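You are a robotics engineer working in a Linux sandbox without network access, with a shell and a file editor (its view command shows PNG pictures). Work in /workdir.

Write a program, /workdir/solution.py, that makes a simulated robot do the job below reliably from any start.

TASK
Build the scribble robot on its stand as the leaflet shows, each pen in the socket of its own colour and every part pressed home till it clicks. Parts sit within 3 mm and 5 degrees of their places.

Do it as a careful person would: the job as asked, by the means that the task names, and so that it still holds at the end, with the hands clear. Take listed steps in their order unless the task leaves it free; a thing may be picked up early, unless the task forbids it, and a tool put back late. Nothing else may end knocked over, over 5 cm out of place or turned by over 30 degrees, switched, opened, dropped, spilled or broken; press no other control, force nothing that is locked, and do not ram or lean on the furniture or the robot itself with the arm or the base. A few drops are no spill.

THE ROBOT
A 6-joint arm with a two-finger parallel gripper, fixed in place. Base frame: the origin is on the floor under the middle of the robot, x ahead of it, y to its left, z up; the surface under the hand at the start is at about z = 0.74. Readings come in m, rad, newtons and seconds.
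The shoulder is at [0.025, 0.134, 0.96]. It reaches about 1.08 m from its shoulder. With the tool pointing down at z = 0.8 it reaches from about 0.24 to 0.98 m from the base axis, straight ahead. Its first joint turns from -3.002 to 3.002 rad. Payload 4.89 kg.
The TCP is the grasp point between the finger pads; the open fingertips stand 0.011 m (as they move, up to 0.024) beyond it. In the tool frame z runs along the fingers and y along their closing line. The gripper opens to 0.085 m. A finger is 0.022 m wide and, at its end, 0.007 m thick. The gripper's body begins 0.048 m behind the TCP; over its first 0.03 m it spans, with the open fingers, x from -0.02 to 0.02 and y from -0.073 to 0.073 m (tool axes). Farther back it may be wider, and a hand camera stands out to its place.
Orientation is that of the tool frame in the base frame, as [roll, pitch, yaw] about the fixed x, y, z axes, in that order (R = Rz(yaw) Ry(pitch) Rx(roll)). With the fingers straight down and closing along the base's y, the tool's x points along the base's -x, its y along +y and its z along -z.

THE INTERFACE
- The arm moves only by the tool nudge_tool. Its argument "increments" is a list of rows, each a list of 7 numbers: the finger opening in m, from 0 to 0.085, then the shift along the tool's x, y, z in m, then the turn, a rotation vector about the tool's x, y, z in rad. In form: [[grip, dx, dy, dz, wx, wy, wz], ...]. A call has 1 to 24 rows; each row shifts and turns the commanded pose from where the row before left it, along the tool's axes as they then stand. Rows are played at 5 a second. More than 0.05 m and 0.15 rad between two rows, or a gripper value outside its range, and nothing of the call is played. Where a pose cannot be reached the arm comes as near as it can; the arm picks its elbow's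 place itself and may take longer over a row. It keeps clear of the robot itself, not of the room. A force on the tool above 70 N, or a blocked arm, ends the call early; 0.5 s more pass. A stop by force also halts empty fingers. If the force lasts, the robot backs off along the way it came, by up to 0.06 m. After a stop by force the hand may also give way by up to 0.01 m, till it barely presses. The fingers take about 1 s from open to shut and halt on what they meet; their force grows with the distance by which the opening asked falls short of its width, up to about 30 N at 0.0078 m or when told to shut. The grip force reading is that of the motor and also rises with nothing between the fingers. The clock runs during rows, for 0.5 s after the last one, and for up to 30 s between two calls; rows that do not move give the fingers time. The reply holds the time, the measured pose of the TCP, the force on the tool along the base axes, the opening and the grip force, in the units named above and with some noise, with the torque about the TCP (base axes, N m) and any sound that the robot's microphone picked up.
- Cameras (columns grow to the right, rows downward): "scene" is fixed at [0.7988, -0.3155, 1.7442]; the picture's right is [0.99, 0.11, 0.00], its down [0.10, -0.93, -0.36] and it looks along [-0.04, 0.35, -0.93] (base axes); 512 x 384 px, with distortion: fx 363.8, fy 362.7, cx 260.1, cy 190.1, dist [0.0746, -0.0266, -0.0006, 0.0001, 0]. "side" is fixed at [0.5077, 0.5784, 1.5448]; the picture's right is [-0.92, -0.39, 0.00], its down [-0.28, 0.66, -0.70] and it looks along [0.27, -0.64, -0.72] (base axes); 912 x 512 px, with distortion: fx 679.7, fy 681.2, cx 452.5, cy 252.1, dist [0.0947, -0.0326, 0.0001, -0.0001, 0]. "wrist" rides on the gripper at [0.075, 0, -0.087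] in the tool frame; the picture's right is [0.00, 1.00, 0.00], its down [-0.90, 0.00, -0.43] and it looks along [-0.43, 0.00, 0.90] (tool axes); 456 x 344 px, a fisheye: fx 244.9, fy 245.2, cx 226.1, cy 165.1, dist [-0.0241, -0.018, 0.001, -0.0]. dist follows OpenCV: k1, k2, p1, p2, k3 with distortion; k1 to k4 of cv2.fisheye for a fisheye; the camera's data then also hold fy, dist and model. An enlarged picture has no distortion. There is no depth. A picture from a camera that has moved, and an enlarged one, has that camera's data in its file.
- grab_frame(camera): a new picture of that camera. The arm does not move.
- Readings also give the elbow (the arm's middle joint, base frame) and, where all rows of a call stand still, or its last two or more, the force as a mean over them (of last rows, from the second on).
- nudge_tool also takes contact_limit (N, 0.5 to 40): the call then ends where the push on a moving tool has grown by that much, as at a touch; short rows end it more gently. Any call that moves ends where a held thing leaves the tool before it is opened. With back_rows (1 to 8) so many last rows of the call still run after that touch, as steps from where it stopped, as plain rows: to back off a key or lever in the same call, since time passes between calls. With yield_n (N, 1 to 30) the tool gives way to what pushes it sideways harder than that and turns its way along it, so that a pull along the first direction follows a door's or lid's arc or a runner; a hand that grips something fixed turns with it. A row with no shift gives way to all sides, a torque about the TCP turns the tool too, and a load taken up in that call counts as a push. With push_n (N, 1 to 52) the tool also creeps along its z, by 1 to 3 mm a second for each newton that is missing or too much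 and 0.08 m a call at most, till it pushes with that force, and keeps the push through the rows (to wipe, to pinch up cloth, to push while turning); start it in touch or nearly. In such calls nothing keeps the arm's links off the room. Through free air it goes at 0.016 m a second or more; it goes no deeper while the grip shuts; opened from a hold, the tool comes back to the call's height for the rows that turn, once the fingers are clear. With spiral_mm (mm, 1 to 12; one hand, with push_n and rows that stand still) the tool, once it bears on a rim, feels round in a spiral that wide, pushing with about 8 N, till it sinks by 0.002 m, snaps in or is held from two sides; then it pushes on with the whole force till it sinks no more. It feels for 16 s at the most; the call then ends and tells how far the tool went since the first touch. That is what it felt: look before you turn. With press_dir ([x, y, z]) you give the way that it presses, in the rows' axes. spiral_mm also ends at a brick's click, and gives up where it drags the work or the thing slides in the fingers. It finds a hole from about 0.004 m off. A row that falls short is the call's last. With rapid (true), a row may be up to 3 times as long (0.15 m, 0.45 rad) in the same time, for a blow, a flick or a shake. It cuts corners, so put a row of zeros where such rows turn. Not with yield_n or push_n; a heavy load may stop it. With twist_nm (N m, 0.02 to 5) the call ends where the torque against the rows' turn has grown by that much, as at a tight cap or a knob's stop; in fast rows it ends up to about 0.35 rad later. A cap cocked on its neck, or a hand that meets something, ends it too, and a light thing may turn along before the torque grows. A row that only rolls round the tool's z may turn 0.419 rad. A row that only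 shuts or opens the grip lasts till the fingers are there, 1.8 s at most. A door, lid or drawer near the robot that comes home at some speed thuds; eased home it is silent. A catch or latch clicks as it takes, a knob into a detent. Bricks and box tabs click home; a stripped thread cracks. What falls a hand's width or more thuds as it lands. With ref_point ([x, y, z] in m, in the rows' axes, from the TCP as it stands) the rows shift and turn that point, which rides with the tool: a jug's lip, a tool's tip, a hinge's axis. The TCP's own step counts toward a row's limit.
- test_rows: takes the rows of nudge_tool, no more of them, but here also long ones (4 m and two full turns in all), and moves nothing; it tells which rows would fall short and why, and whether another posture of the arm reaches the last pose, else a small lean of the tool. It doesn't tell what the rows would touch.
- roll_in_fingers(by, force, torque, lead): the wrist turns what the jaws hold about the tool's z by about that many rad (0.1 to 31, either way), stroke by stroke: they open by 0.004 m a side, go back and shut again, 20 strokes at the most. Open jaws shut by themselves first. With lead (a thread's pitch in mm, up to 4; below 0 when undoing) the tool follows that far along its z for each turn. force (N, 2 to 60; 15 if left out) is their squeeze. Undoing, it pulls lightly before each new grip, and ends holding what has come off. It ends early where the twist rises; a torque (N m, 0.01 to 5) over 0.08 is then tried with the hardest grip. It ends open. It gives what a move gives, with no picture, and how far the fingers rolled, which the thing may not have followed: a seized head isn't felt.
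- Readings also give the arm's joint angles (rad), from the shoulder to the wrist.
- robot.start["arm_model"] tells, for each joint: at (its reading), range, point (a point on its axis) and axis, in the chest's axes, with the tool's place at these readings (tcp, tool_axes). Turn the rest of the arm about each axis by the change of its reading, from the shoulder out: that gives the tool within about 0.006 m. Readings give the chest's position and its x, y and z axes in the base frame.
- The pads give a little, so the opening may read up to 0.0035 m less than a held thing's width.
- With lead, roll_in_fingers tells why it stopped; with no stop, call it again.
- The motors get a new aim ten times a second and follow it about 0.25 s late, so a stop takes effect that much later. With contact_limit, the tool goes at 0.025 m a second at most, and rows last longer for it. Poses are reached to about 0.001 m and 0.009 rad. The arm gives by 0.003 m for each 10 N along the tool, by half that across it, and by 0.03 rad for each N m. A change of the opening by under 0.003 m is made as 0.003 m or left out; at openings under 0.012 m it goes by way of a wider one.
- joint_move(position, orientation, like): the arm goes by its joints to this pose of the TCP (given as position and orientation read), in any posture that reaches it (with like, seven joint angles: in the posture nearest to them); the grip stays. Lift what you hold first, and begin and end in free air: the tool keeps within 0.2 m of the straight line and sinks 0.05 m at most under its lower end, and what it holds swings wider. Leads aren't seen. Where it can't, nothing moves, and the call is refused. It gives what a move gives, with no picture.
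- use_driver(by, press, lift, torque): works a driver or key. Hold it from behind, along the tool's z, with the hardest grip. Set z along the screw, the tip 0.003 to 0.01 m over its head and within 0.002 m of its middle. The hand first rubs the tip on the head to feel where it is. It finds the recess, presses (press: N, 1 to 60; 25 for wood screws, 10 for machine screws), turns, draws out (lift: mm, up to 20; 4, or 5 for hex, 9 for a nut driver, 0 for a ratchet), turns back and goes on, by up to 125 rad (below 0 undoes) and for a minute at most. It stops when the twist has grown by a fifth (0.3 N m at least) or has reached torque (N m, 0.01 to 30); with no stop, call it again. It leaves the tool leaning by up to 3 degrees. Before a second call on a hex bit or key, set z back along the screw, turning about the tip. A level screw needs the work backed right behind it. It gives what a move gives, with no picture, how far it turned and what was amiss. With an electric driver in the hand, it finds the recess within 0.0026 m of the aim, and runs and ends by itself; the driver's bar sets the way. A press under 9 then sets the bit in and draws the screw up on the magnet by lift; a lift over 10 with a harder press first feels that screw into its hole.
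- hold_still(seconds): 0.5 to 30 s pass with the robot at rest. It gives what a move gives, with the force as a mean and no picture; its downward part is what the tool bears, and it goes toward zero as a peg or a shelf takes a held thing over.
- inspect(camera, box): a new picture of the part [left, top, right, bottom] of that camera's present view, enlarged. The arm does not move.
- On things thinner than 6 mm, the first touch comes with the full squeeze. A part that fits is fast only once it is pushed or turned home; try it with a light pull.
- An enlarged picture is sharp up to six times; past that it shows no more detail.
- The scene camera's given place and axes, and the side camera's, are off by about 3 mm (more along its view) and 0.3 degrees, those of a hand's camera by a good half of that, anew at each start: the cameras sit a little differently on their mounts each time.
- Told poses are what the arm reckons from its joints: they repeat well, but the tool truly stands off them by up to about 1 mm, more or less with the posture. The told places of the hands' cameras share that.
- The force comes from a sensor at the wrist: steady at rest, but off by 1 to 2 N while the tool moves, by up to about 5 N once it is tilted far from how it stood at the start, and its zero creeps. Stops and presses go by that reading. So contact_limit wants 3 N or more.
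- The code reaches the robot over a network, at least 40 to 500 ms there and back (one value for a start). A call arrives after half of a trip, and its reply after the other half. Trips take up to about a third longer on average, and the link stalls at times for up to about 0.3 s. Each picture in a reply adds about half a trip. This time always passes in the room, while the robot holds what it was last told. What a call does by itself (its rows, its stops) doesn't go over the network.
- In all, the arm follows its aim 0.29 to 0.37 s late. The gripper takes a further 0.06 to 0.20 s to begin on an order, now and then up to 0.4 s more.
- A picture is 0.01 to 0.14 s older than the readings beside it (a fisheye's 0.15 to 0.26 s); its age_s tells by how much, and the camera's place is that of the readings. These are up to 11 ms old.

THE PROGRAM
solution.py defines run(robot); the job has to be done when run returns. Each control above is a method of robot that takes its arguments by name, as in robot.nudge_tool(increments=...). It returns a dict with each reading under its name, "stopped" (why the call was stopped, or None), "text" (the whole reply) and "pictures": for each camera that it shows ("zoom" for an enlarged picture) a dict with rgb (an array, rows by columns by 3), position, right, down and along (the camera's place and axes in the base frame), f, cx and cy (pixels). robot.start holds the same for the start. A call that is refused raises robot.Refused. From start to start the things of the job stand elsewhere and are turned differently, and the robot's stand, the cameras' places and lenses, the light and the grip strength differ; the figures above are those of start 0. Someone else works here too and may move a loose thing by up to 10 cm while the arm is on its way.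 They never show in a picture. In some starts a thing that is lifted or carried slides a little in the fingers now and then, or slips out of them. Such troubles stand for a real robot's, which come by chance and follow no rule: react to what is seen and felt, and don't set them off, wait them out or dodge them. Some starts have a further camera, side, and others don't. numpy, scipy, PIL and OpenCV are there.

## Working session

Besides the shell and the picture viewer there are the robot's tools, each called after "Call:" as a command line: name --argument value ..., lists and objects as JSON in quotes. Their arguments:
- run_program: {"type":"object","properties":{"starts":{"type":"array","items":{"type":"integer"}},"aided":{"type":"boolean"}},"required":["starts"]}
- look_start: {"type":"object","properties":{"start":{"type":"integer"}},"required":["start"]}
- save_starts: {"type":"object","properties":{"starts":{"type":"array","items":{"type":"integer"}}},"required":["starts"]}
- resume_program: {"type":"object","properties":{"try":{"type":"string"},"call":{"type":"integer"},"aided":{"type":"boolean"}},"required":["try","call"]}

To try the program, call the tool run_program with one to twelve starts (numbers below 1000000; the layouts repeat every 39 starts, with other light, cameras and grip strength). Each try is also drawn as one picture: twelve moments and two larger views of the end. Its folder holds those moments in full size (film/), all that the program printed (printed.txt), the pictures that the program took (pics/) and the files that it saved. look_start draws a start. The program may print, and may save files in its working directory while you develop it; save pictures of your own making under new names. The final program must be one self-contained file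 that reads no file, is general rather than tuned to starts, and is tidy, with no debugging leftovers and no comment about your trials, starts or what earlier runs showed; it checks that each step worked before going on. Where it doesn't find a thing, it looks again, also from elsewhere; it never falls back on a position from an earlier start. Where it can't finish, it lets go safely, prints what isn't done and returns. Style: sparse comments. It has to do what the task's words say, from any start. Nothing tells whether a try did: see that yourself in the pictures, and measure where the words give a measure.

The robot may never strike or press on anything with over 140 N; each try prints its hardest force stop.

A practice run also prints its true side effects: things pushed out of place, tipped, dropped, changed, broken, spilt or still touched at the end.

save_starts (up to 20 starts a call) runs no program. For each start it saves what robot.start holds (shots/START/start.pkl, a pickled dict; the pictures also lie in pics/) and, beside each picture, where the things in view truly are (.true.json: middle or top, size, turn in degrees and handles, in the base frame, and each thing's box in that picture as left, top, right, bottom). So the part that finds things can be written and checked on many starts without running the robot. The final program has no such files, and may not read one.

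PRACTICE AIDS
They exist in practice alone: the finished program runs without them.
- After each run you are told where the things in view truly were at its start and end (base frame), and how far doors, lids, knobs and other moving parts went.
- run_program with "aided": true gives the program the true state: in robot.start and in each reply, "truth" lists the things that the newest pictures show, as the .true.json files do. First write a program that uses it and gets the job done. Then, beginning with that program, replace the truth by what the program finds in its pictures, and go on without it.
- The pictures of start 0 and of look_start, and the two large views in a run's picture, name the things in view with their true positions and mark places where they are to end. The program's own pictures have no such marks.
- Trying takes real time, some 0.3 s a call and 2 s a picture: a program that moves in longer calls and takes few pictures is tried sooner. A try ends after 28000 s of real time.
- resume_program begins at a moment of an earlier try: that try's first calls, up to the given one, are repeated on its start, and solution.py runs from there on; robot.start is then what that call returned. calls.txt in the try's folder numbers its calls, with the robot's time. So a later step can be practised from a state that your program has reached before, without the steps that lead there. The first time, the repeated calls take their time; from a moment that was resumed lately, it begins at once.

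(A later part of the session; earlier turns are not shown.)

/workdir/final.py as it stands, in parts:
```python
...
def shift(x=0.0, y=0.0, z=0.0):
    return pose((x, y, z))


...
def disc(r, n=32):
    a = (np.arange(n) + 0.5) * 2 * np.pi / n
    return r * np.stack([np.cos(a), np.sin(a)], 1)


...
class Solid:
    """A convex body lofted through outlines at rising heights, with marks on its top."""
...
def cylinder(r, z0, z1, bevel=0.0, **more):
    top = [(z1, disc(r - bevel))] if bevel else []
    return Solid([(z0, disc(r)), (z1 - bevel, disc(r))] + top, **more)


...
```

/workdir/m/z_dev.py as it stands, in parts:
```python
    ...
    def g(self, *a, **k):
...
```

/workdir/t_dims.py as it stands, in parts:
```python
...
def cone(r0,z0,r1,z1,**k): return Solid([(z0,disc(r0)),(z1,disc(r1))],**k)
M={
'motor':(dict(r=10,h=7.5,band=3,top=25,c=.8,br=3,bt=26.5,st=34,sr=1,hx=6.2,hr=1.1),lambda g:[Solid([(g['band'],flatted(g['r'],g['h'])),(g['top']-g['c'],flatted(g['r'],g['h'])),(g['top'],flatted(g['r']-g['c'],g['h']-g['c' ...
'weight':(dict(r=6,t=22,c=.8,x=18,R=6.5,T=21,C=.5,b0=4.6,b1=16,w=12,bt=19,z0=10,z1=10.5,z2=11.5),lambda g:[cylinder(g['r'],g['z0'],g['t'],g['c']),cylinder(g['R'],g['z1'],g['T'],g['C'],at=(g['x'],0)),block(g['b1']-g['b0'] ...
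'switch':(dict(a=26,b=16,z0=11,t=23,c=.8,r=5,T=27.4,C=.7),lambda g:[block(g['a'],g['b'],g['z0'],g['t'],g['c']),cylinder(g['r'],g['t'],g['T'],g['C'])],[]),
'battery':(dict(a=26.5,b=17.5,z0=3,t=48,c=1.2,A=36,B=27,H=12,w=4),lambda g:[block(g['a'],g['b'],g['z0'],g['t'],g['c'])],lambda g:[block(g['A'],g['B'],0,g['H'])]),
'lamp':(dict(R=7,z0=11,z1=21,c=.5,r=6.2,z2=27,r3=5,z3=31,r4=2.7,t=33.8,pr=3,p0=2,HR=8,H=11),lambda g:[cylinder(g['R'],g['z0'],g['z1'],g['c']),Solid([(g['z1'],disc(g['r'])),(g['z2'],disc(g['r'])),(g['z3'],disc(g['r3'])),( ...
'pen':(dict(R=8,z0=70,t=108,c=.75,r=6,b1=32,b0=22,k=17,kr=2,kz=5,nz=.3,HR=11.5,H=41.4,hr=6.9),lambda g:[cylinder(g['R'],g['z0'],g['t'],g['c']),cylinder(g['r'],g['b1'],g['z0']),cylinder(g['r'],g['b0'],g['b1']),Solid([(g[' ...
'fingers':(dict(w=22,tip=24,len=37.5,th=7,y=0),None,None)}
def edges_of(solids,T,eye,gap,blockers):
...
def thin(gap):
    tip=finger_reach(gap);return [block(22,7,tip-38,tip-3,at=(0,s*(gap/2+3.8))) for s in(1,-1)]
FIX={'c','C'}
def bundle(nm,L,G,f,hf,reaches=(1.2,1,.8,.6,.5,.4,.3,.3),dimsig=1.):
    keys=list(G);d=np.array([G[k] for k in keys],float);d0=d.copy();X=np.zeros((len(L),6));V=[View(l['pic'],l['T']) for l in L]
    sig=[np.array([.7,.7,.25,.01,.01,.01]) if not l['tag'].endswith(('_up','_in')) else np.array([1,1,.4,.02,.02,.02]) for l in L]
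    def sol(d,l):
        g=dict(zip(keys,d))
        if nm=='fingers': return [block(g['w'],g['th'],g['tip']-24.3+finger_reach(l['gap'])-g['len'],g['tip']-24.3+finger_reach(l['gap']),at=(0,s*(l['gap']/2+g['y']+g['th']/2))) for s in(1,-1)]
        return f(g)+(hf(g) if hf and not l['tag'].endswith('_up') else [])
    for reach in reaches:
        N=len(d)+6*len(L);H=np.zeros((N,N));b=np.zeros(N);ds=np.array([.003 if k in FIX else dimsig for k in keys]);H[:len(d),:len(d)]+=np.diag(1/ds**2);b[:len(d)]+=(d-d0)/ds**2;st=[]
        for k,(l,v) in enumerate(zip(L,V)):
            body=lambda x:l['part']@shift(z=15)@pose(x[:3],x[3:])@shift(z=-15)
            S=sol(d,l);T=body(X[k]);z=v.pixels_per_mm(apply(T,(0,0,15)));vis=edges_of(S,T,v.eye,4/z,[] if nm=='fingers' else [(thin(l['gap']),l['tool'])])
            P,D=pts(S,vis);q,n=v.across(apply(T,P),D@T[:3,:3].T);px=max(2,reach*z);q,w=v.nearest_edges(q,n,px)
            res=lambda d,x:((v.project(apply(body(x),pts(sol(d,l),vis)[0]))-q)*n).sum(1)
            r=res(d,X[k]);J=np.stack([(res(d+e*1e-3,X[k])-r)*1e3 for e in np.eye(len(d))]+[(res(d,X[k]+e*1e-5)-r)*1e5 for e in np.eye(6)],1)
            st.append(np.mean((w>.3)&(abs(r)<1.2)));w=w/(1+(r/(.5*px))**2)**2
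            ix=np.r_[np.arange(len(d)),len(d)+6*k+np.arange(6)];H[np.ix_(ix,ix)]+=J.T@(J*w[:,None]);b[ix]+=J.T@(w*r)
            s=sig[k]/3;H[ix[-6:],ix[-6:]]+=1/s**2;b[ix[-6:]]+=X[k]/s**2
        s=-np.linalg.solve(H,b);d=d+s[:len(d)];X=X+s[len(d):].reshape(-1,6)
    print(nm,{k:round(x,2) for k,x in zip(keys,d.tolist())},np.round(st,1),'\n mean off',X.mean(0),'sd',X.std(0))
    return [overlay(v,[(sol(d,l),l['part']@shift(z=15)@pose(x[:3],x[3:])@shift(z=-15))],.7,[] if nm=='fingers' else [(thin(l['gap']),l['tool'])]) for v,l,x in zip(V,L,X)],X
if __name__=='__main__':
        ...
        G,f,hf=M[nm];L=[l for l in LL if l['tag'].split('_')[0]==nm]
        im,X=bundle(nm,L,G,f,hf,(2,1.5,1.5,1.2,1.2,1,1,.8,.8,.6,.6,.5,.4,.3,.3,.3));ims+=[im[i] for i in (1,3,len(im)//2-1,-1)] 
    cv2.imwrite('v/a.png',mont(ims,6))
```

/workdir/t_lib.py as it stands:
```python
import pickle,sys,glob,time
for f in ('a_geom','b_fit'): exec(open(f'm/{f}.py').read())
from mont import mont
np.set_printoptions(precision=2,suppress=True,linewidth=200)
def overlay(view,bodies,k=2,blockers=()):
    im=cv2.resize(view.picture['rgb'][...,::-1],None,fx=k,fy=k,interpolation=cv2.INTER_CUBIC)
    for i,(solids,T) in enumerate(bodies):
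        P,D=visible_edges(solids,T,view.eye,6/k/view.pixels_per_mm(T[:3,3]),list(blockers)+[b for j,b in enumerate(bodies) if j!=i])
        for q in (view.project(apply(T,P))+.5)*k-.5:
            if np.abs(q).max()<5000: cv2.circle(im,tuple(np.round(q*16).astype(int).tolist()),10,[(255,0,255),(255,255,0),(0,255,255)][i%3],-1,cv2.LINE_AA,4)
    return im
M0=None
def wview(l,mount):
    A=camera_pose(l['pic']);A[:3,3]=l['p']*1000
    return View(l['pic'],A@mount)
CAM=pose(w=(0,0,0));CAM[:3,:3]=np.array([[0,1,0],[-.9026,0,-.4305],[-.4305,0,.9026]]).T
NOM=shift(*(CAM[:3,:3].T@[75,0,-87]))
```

View /workdir/v/a.png

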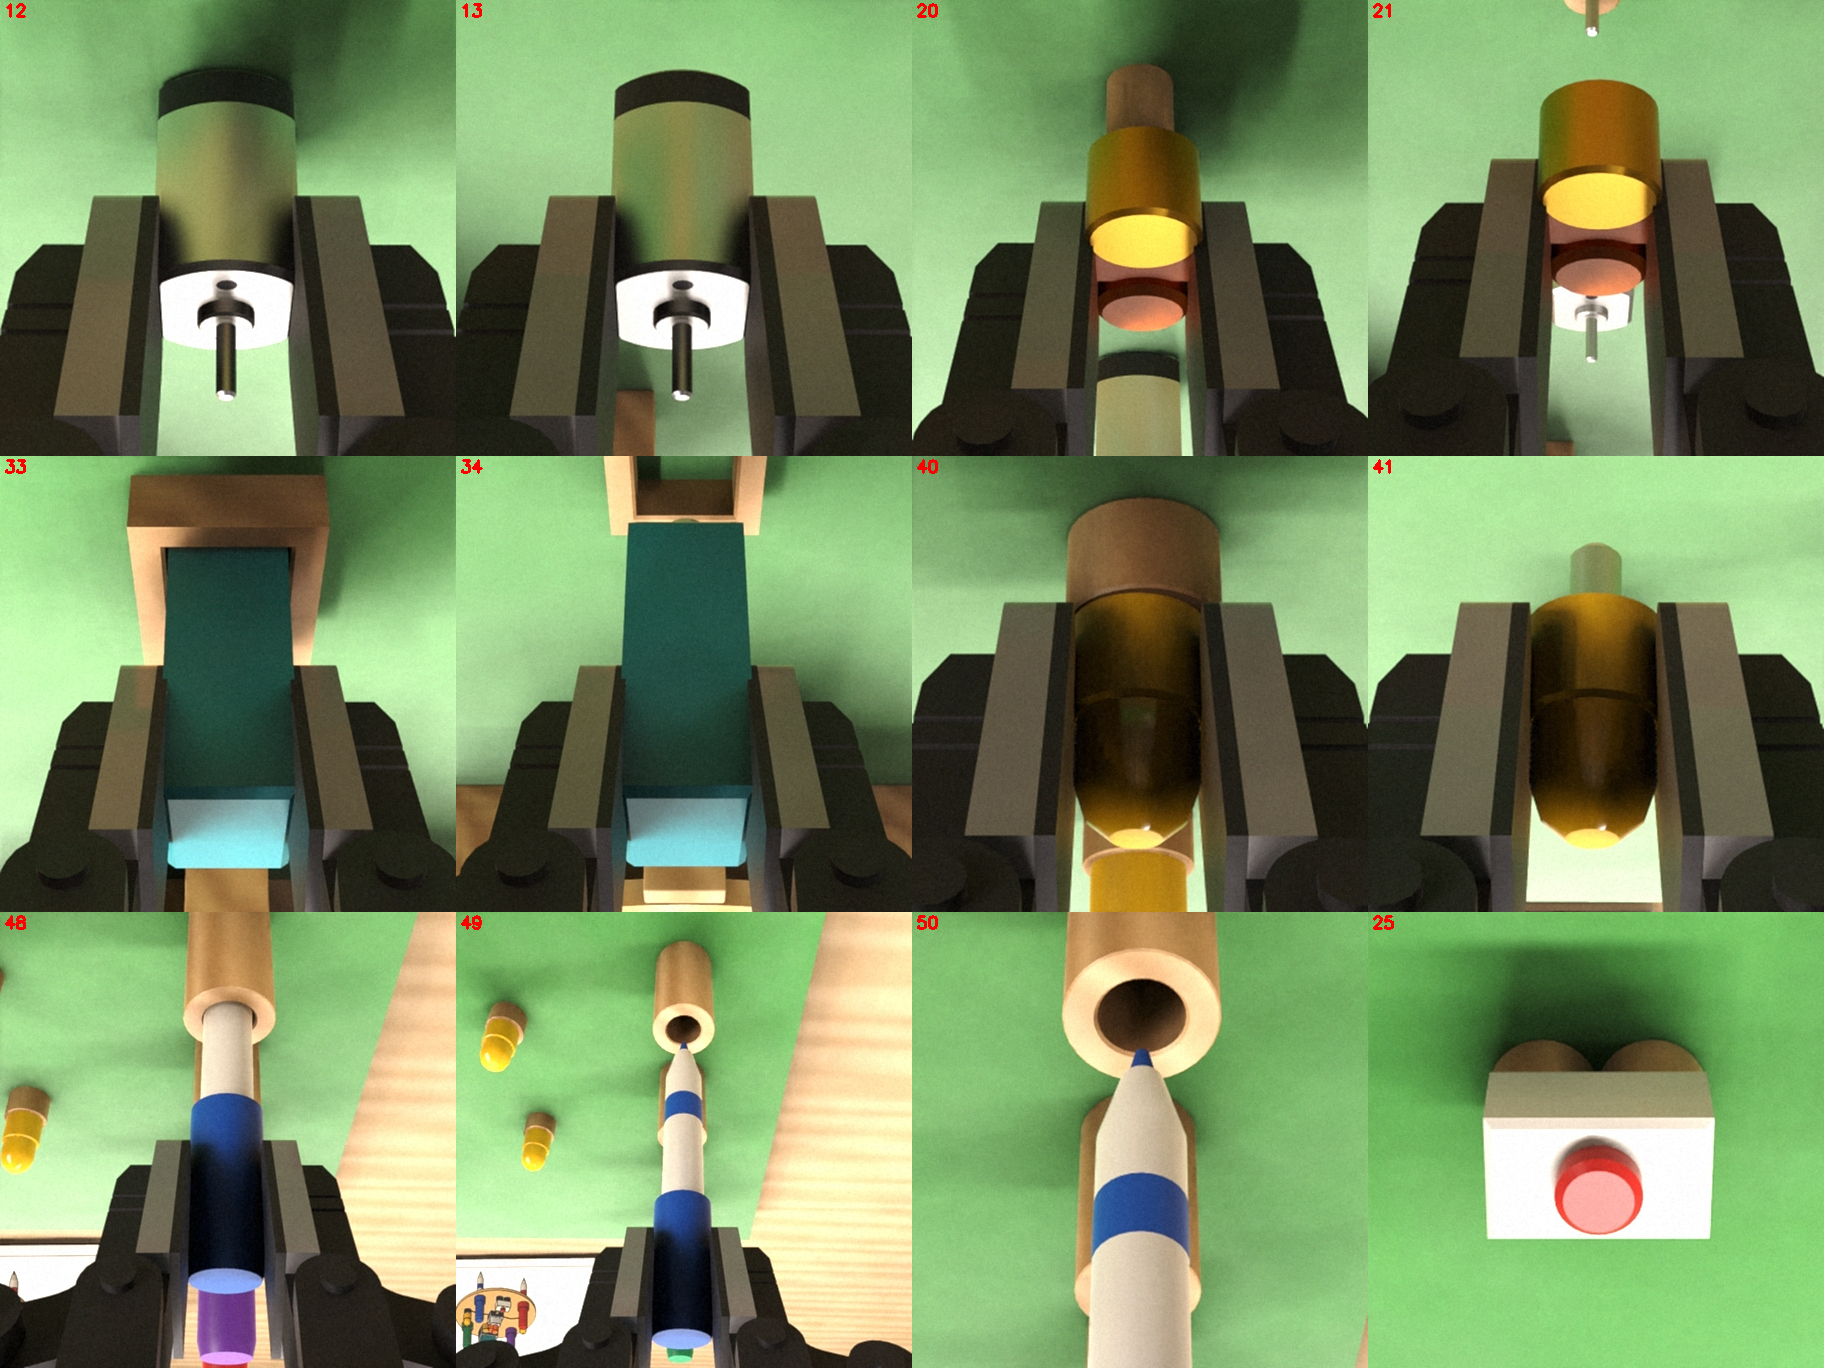

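```bash
cd /workdir && python3 - <<'E'
s=open('t_dims.py').read()
s=s.replace("top=25,c=.8,br=3,bt=26.5","top=25,c=.8,br=3,bt=27").replace("band=3","band=5")
s=s.replace("dict(r=6,t=22,c=.8,x=18,R=6.5,T=21,C=.5,b0=4.6,b1=16,w=12,bt=19,z0=10,z1=10.5,z2=11.5)","dict(r=6,t=22.7,c=1.0,x=18,R=6.,T=22.7,C=.7,b0=4.6,b1=15,w=12,bt=20.5,z0=10.6,z1=11,z2=12.8)")
s=s.replace("dict(a=26,b=16,z0=11,t=23,c=.8,r=5,T=27.4,C=.7)","dict(a=26,b=16,z0=12,t=24.5,c=.8,r=5,T=28.4,C=.8)")
s=s.replace("dict(R=7,z0=11,z1=21,c=.5,r=6.2,z2=27,r3=5,z3=31,r4=2.7,t=33.8,pr=3,p0=2,HR=8,H=11)","dict(R=7,z0=11,z1=21.5,c=.5,r=6.4,z2=27,r3=5.4,z3=30.8,r4=2.55,t=33.5,pr=2.75,p0=2.3,HR=8.2,H=10.5)")
s=s.replace("b1=32,b0=22,k=17,kr=2,kz=5,nz=.3","b1=30,b0=20,k=14,kr=2,kz=4,nz=.3")
s=s.replace("ims+=[im[i] for i in (1,3,len(im)//2-1,-1)]","ims+=[im[i] for i in (0,1,3,len(im)//2-2,len(im)//2-1,-1)]")
s=s.replace("shift(z=-15))],.7,","shift(z=-15))],.72,")
open('t_dims.py','w').write(s)
E
time python3 t_dims.py motor weight switch battery
```

```text
motor {'r': 10.02, 'h': 7.53, 'band': 4.9, 'top': 25.0, 'c': 0.79, 'br': 2.96, 'bt': 26.83, 'st': 34.15, 'sr': 1.01, 'hx': 6.16, 'hr': 1.04} [0.9 0.8 0.9 0.8 0.7 0.9 0.8 0.7 0.9 0.9 0.9 0.8 0.7 0.9 0.8 0.7] 
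 mean off [-0.42  0.16  0.06 -0.    0.   -0.  ] sd [0.31 0.31 0.06 0.   0.01 0.  ]
weight {'r': 5.99, 't': 22.62, 'c': 1.0, 'x': 17.89, 'R': 6.53, 'T': 22.69, 'C': 0.68, 'b0': 4.54, 'b1': 14.92, 'w': 11.87, 'bt': 20.51, 'z0': 10.58, 'z1': 11.68, 'z2': 12.84} [1.  0.9 0.9 1.  0.9 1.  0.8 0.8 0.9 0.9 1.  0.9 1. ] 
 mean off [-0.48  0.03 -0.03  0.    0.   -0.  ] sd [0.17 0.22 0.14 0.   0.   0.  ]
switch {'a': 25.91, 'b': 15.99, 'z0': 12.12, 't': 24.55, 'c': 0.82, 'r': 4.94, 'T': 28.47, 'C': 0.81} [0.8 0.8 0.8 0.8 0.8 0.6 0.7 0.8 0.7 0.8] 
 mean off [-0.09 -0.08  0.    0.    0.    0.  ] sd [0.16 0.28 0.09 0.   0.   0.  ]
battery {'a': 26.43, 'b': 17.43, 'z0': 2.72, 't': 48.02, 'c': 1.2, 'A': 37.67, 'B': 28.67, 'H': 10.01, 'w': 4.0} [1.  1.  1.  1.  1.  1.  0.8 0.7 1.  1.  1.  0.9 1. ] 
 mean off [-0.25  0.22  0.04 -0.   -0.   -0.  ] sd [0.21 0.21 0.13 0.   0.   0.  ]
real	0m11.590s
user	0m11.605s
sys	0m0.168s
```

View /workdir/v/a.png

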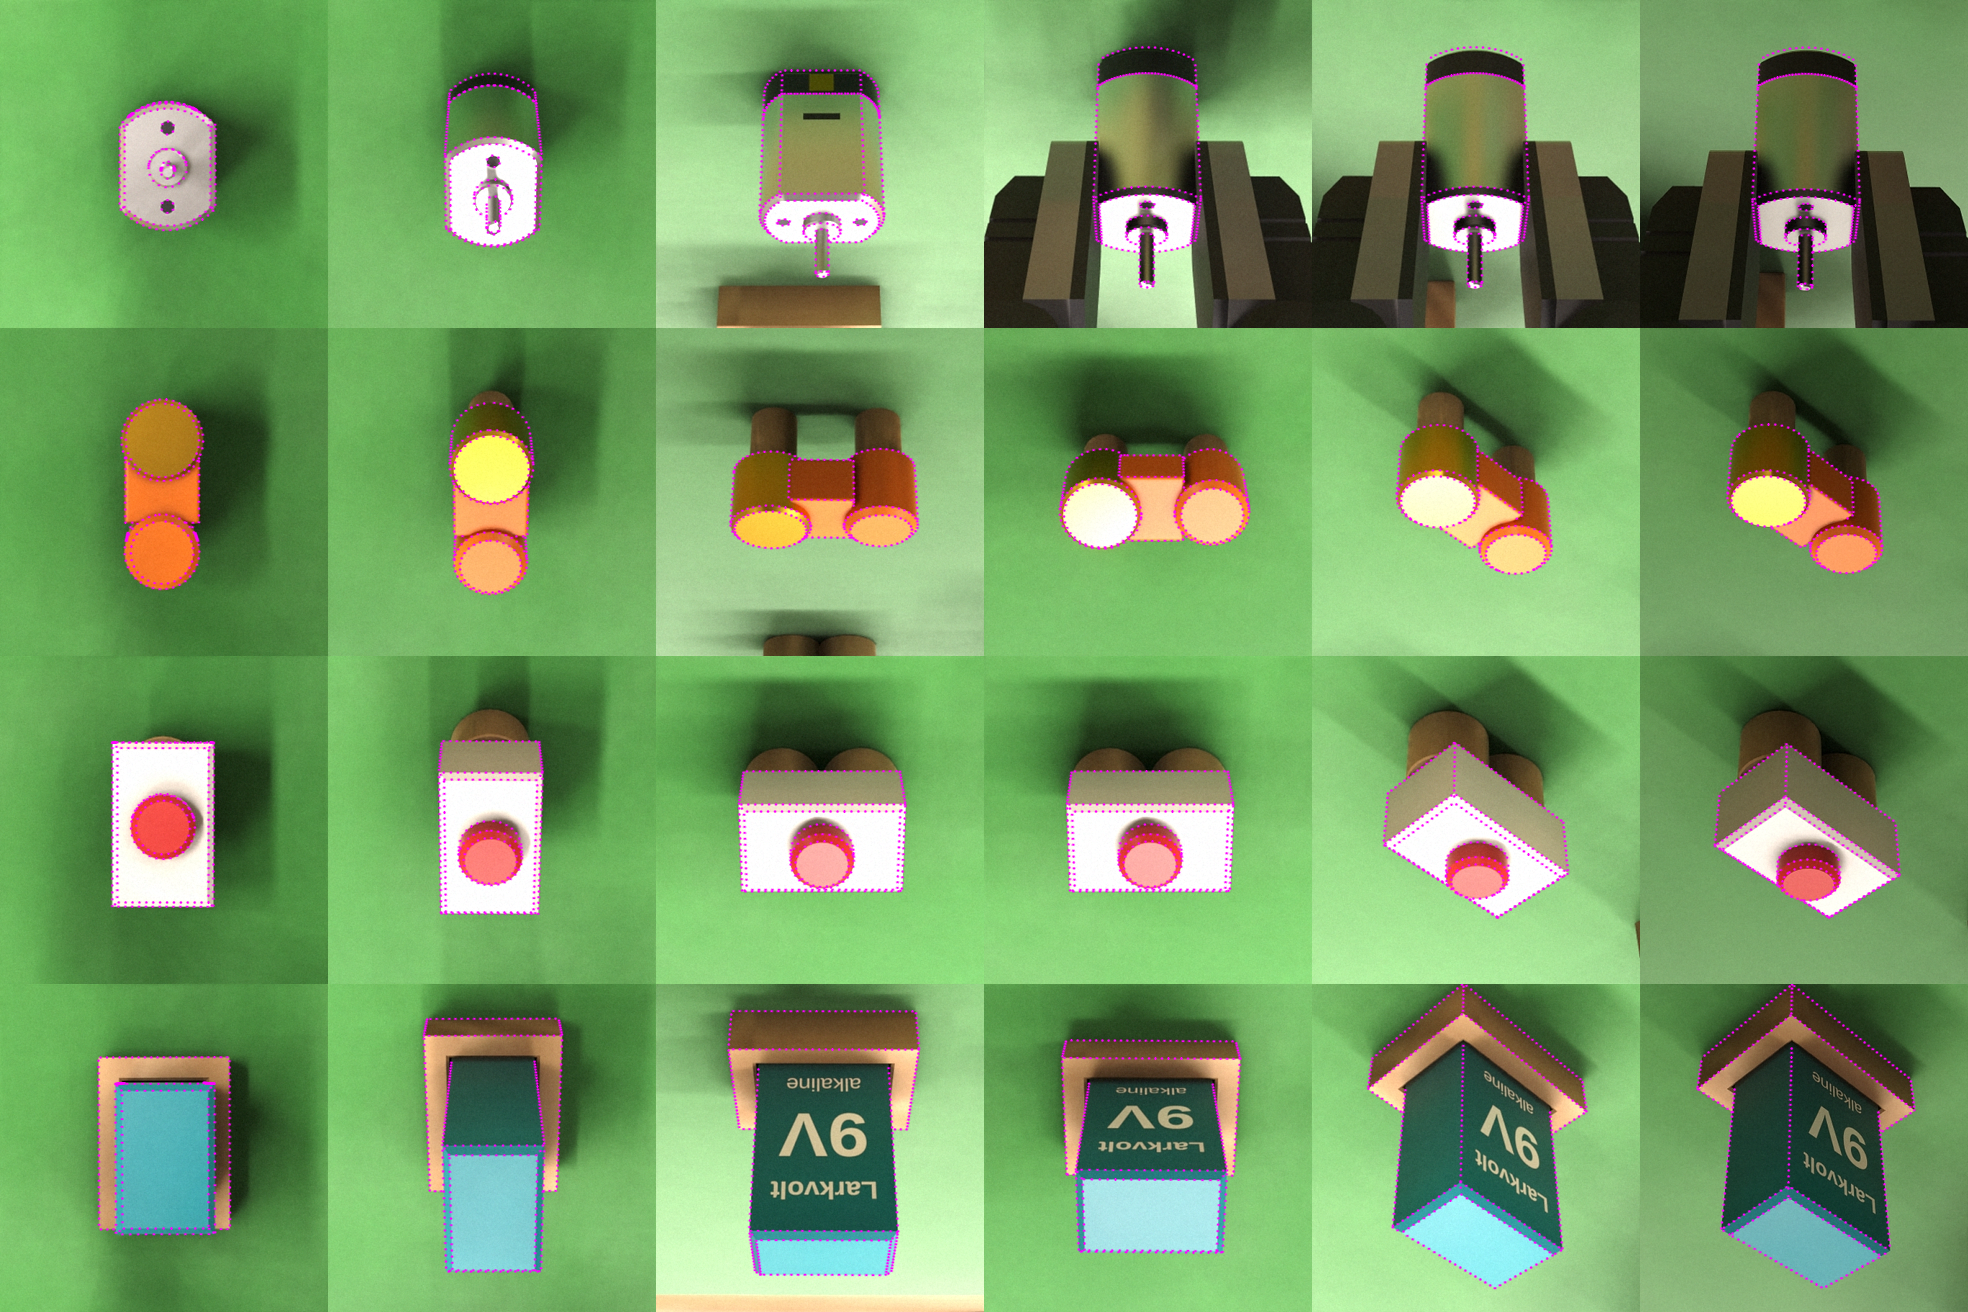

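```bash
cd /workdir && sed -i "s/FIX={'c','C'}/FIX={'c','C','z2x'}/" t_dims.py && sed -i "s/ims+=\[im\[i\] for i in (0,1,3,len(im)\/\/2-2,len(im)\/\/2-1,-1)\]/ims+=[im[i] for i in range(len(im)\/\/2)]/; s/shift(z=-15))\],.72,/shift(z=-15))],1.0,/; s/mont(ims,6)/mont(ims,4)/" t_dims.py && time python3 t_dims.py lamp pen
```

```text
lamp {'R': 7.02, 'z0': 10.77, 'z1': 21.85, 'c': 0.51, 'r': 7.04, 'z2': 21.33, 'r3': 5.45, 'z3': 30.68, 'r4': 2.55, 't': 33.5, 'pr': 2.75, 'p0': 2.24, 'HR': 8.22, 'H': 10.47} [0.8 0.7 0.8 0.7 0.7 0.5 0.5 0.8 0.7 0.8 0.8 0.8 0.5 0.5] 
 mean off [-0.11  0.37  0.04 -0.    0.   -0.  ] sd [0.24 0.35 0.06 0.   0.01 0.  ]
pen {'R': 7.72, 'z0': 69.89, 't': 108.08, 'c': 0.75, 'r': 6.03, 'b1': 30.3, 'b0': 17.88, 'k': 18.21, 'kr': 2.71, 'kz': 5.18, 'nz': -0.93, 'HR': 11.5, 'H': 41.85, 'hr': 6.81} [0.4 0.8 0.7 0.5 0.6 0.5 0.7 0.8 0.4 0.5 0.8 0.7 0.5 0.6 0.5 0.7 0.8 0.4] 
 mean off [ 0.01  0.01  0.01  0.   -0.    0.  ] sd [0.21 0.25 0.05 0.   0.01 0.  ]
real	0m10.839s
user	0m10.838s
sys	0m0.148s
```

View /workdir/v/a.png

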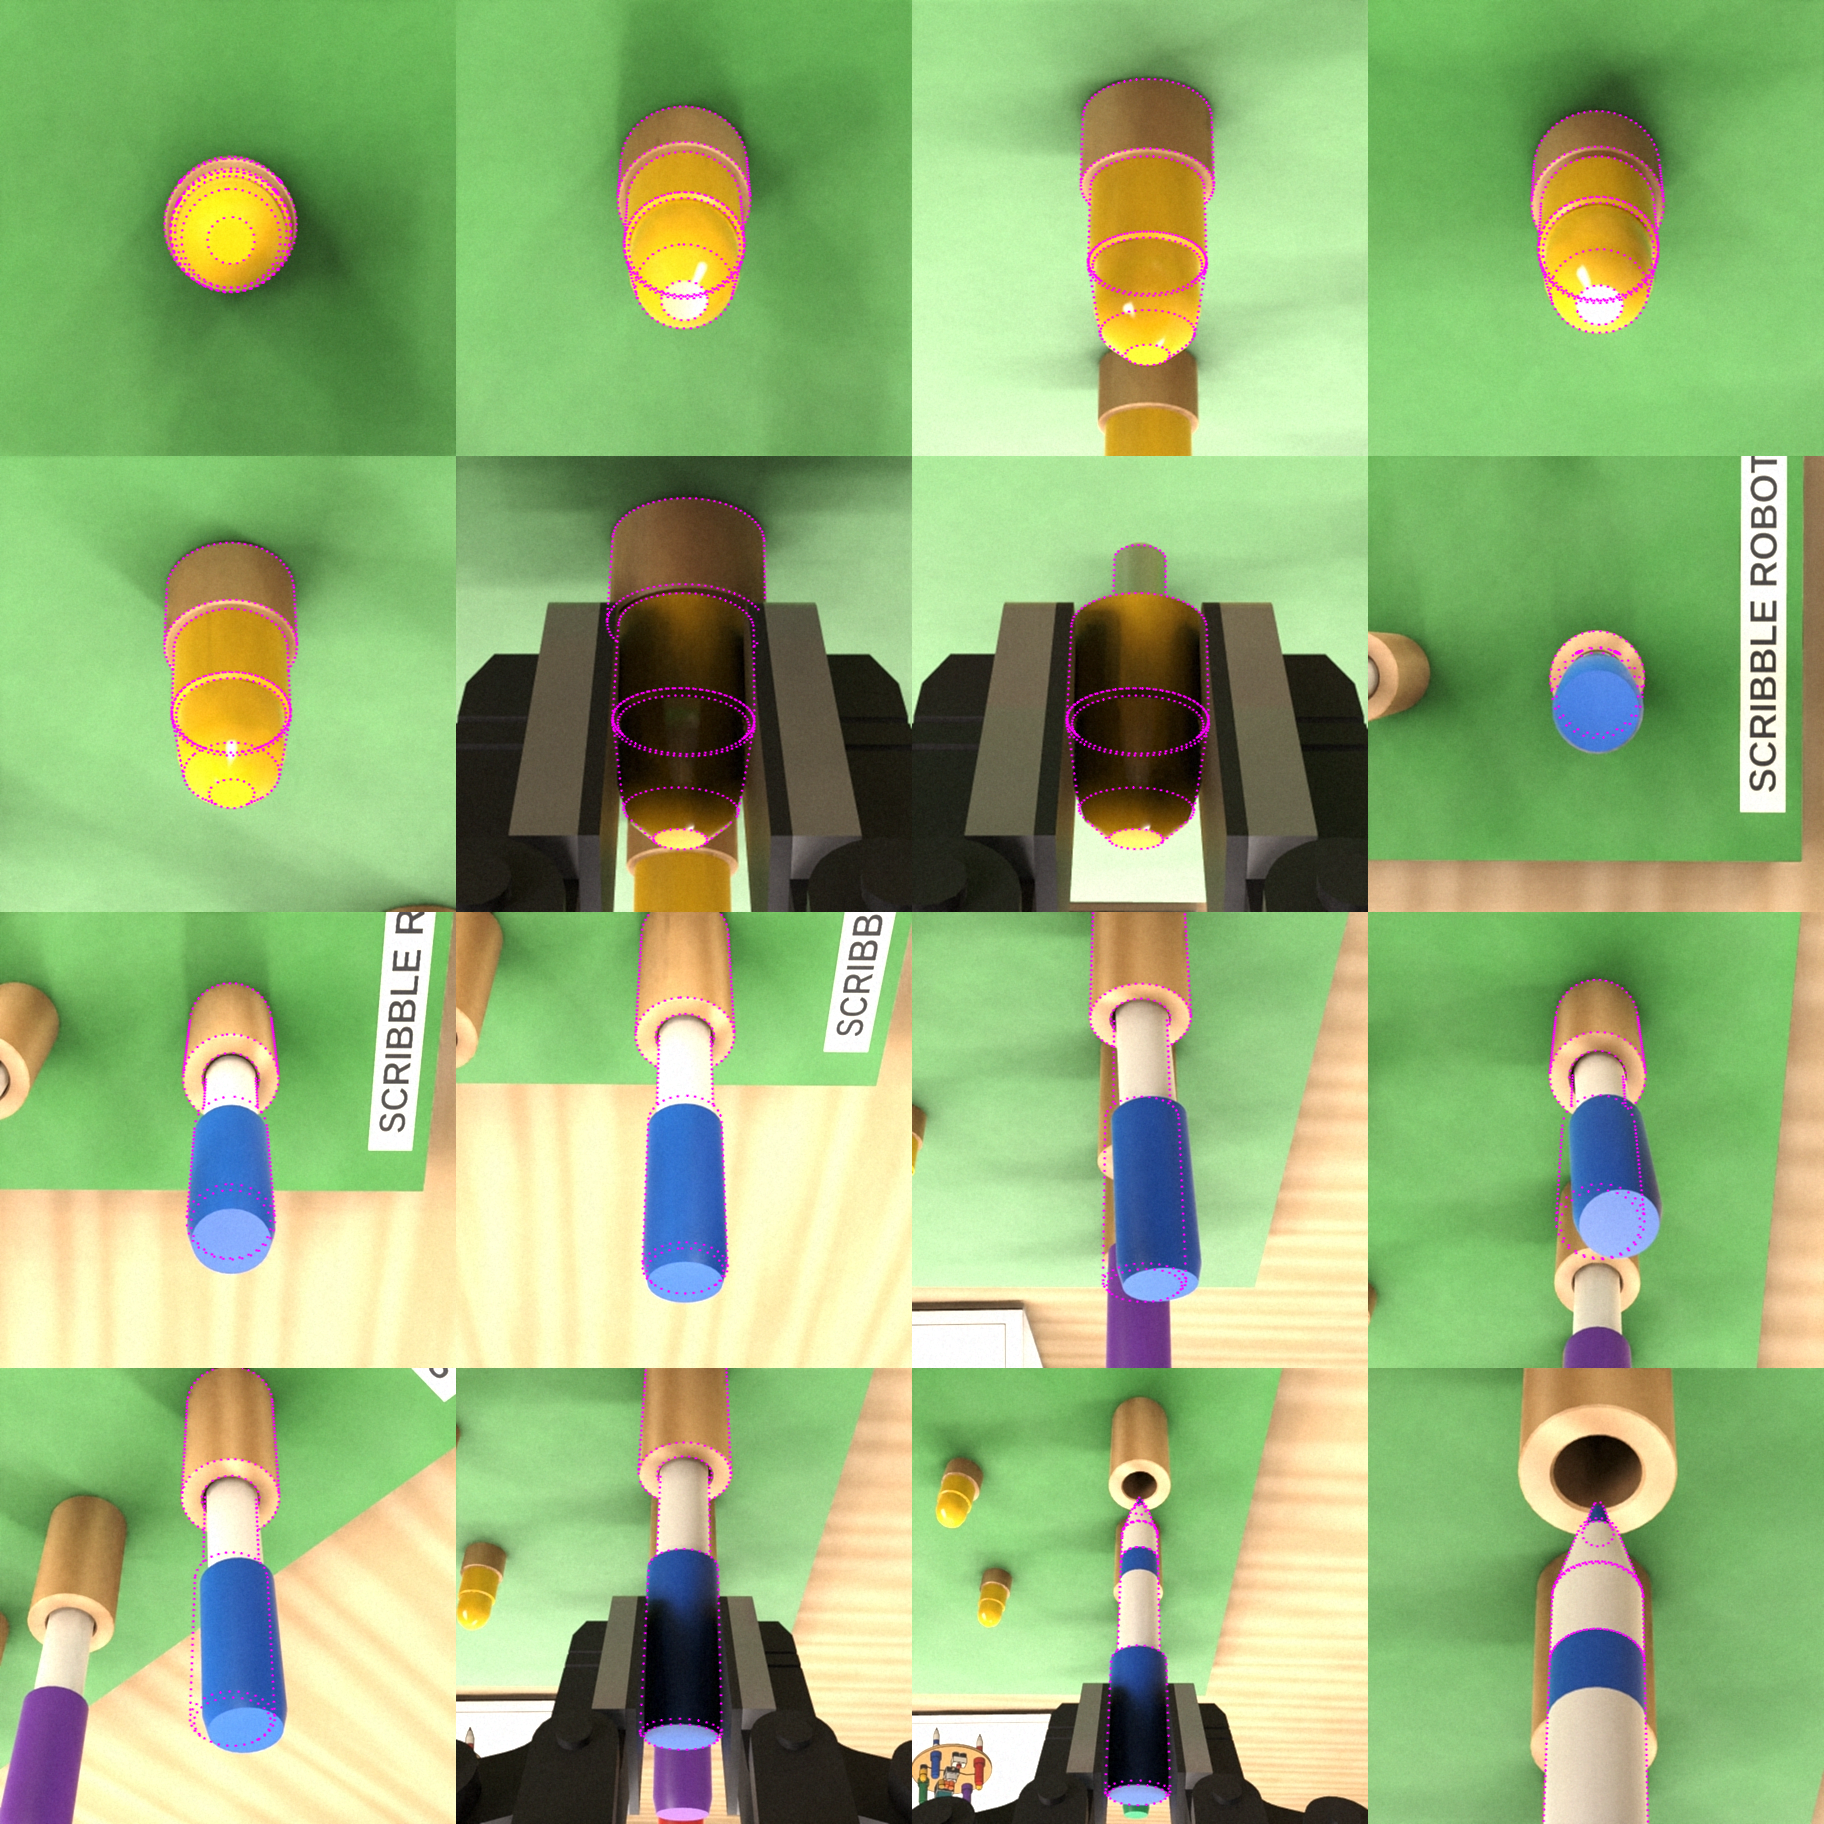

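```bash
cd /workdir && python3 - <<'E'
import re
s=open('t_dims.py').read()
a=s.index("'lamp':");b=s.index("'fingers':")
s=s[:a]+"""'lamp':(dict(R=7,z0=10.8,z1=21.8,c=.6,r=6.3,r2=6.1,z2=26,r3=5.3,z3=30.7,r4=2.55,t=33.5,pr=2.75,p0=2.3,HR=8.2,H=10.5),lambda g:[cylinder(g['R'],g['z0'],g['z1'],g['c']),Solid([(g['z1'],disc(g['r'])),(g['z2'],disc(g['r2'])),(g['z3'],disc(g['r3'])),(g['t'],disc(g['r4']))]),cylinder(g['pr'],g['p0'],g['z0'])],lambda g:[cylinder(g['HR'],0,g['H'])]),
'pen':(dict(R=8,z0=70,t1=102,t=108,Rt=6.8,r=6,b1=40,b0=30,k=18,kr=2.2,kz=5,nz=.3),lambda g:[Solid([(g['z0'],disc(g['R'])),(g['t1'],disc(g['R'])),(g['t'],disc(g['Rt']))]),cylinder(g['r'],g['b1'],g['z0']),cylinder(g['r'],g['b0'],g['b1']),Solid([(g['kz'],disc(g['kr'])),(g['k'],disc(g['r'])),(g['b0'],disc(g['r']))]),cone(.6,g['nz'],g['kr']*.8,g['kz'])],[]),
"""+s[b:]
s=s.replace("FIX={'c','C','z2x'}","FIX={'c','C','z2'}")
s=s.replace("    def sol(d,l):","    if nm=='pen': sig=[np.array([1,1,.25,.06,.06,.01]) for l in L]\n    def sol(d,l):")
s=s.replace("[(thin(l['gap']),l['tool'])])\n            P,D","[(thin(l['gap']),l['tool'])]+([([cylinder(11.5,0,42)],l['part'])] if nm=='pen' and not l['tag'].endswith('_up') else []))\n            P,D")
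s=s.replace("(2,1.5,1.5,1.2,","(3,3,2.5,2,2,1.5,1.5,1.2,")
s=s.replace("im,X=bundle(nm,L,G,f,hf,(3,3,2.5,2,2,1.5,1.5,1.2,1.2,1,1,.8,.8,.6,.6,.5,.4,.3,.3,.3))","im,X=bundle(nm,L,G,f,hf,(3,3,2.5,2,2,1.5,1.5,1.2,1.2,1,1,.8,.8,.6,.6,.5,.4,.3,.3,.3) if nm=='pen' else (1,.8,.6,.5,.4,.4,.3,.3,.3))")
s=s.replace("ims+=[im[i] for i in range(len(im)//2)]","ims+=[im[i] for i in (1,2,len(im)//2-2,len(im)//2-1)]")
open('t_dims.py','w').write(s)
E
time python3 t_dims.py lamp pen
```

```text
lamp {'R': 7.04, 'z0': 10.77, 'z1': 21.86, 'c': 0.59, 'r': 6.52, 'r2': 6.34, 'z2': 26.0, 'r3': 5.55, 'z3': 30.48, 'r4': 2.55, 't': 33.48, 'pr': 2.75, 'p0': 2.27, 'HR': 8.22, 'H': 10.45} [0.8 0.9 0.8 0.9 0.9 0.6 0.7 0.8 0.9 0.9 0.9 0.9 0.6 0.6] 
 mean off [-0.12  0.37  0.04 -0.    0.   -0.  ] sd [0.24 0.34 0.06 0.   0.01 0.  ]
pen {'R': 7.95, 'z0': 69.99, 't1': 103.93, 't': 108.05, 'Rt': 6.99, 'r': 6.06, 'b1': 40.04, 'b0': 30.13, 'k': 18.39, 'kr': 3.03, 'kz': 6.21, 'nz': -1.02} [0.9 1.  1.  1.  0.3 1.  0.8 0.9 0.5 0.9 1.  1.  1.  0.3 1.  0.8 0.9 0.5] 
 mean off [ 0.26  0.11  0.    0.   -0.03 -0.  ] sd [0.34 0.22 0.04 0.   0.02 0.  ]
real	0m8.760s
user	0m8.804s
sys	0m0.112s
```

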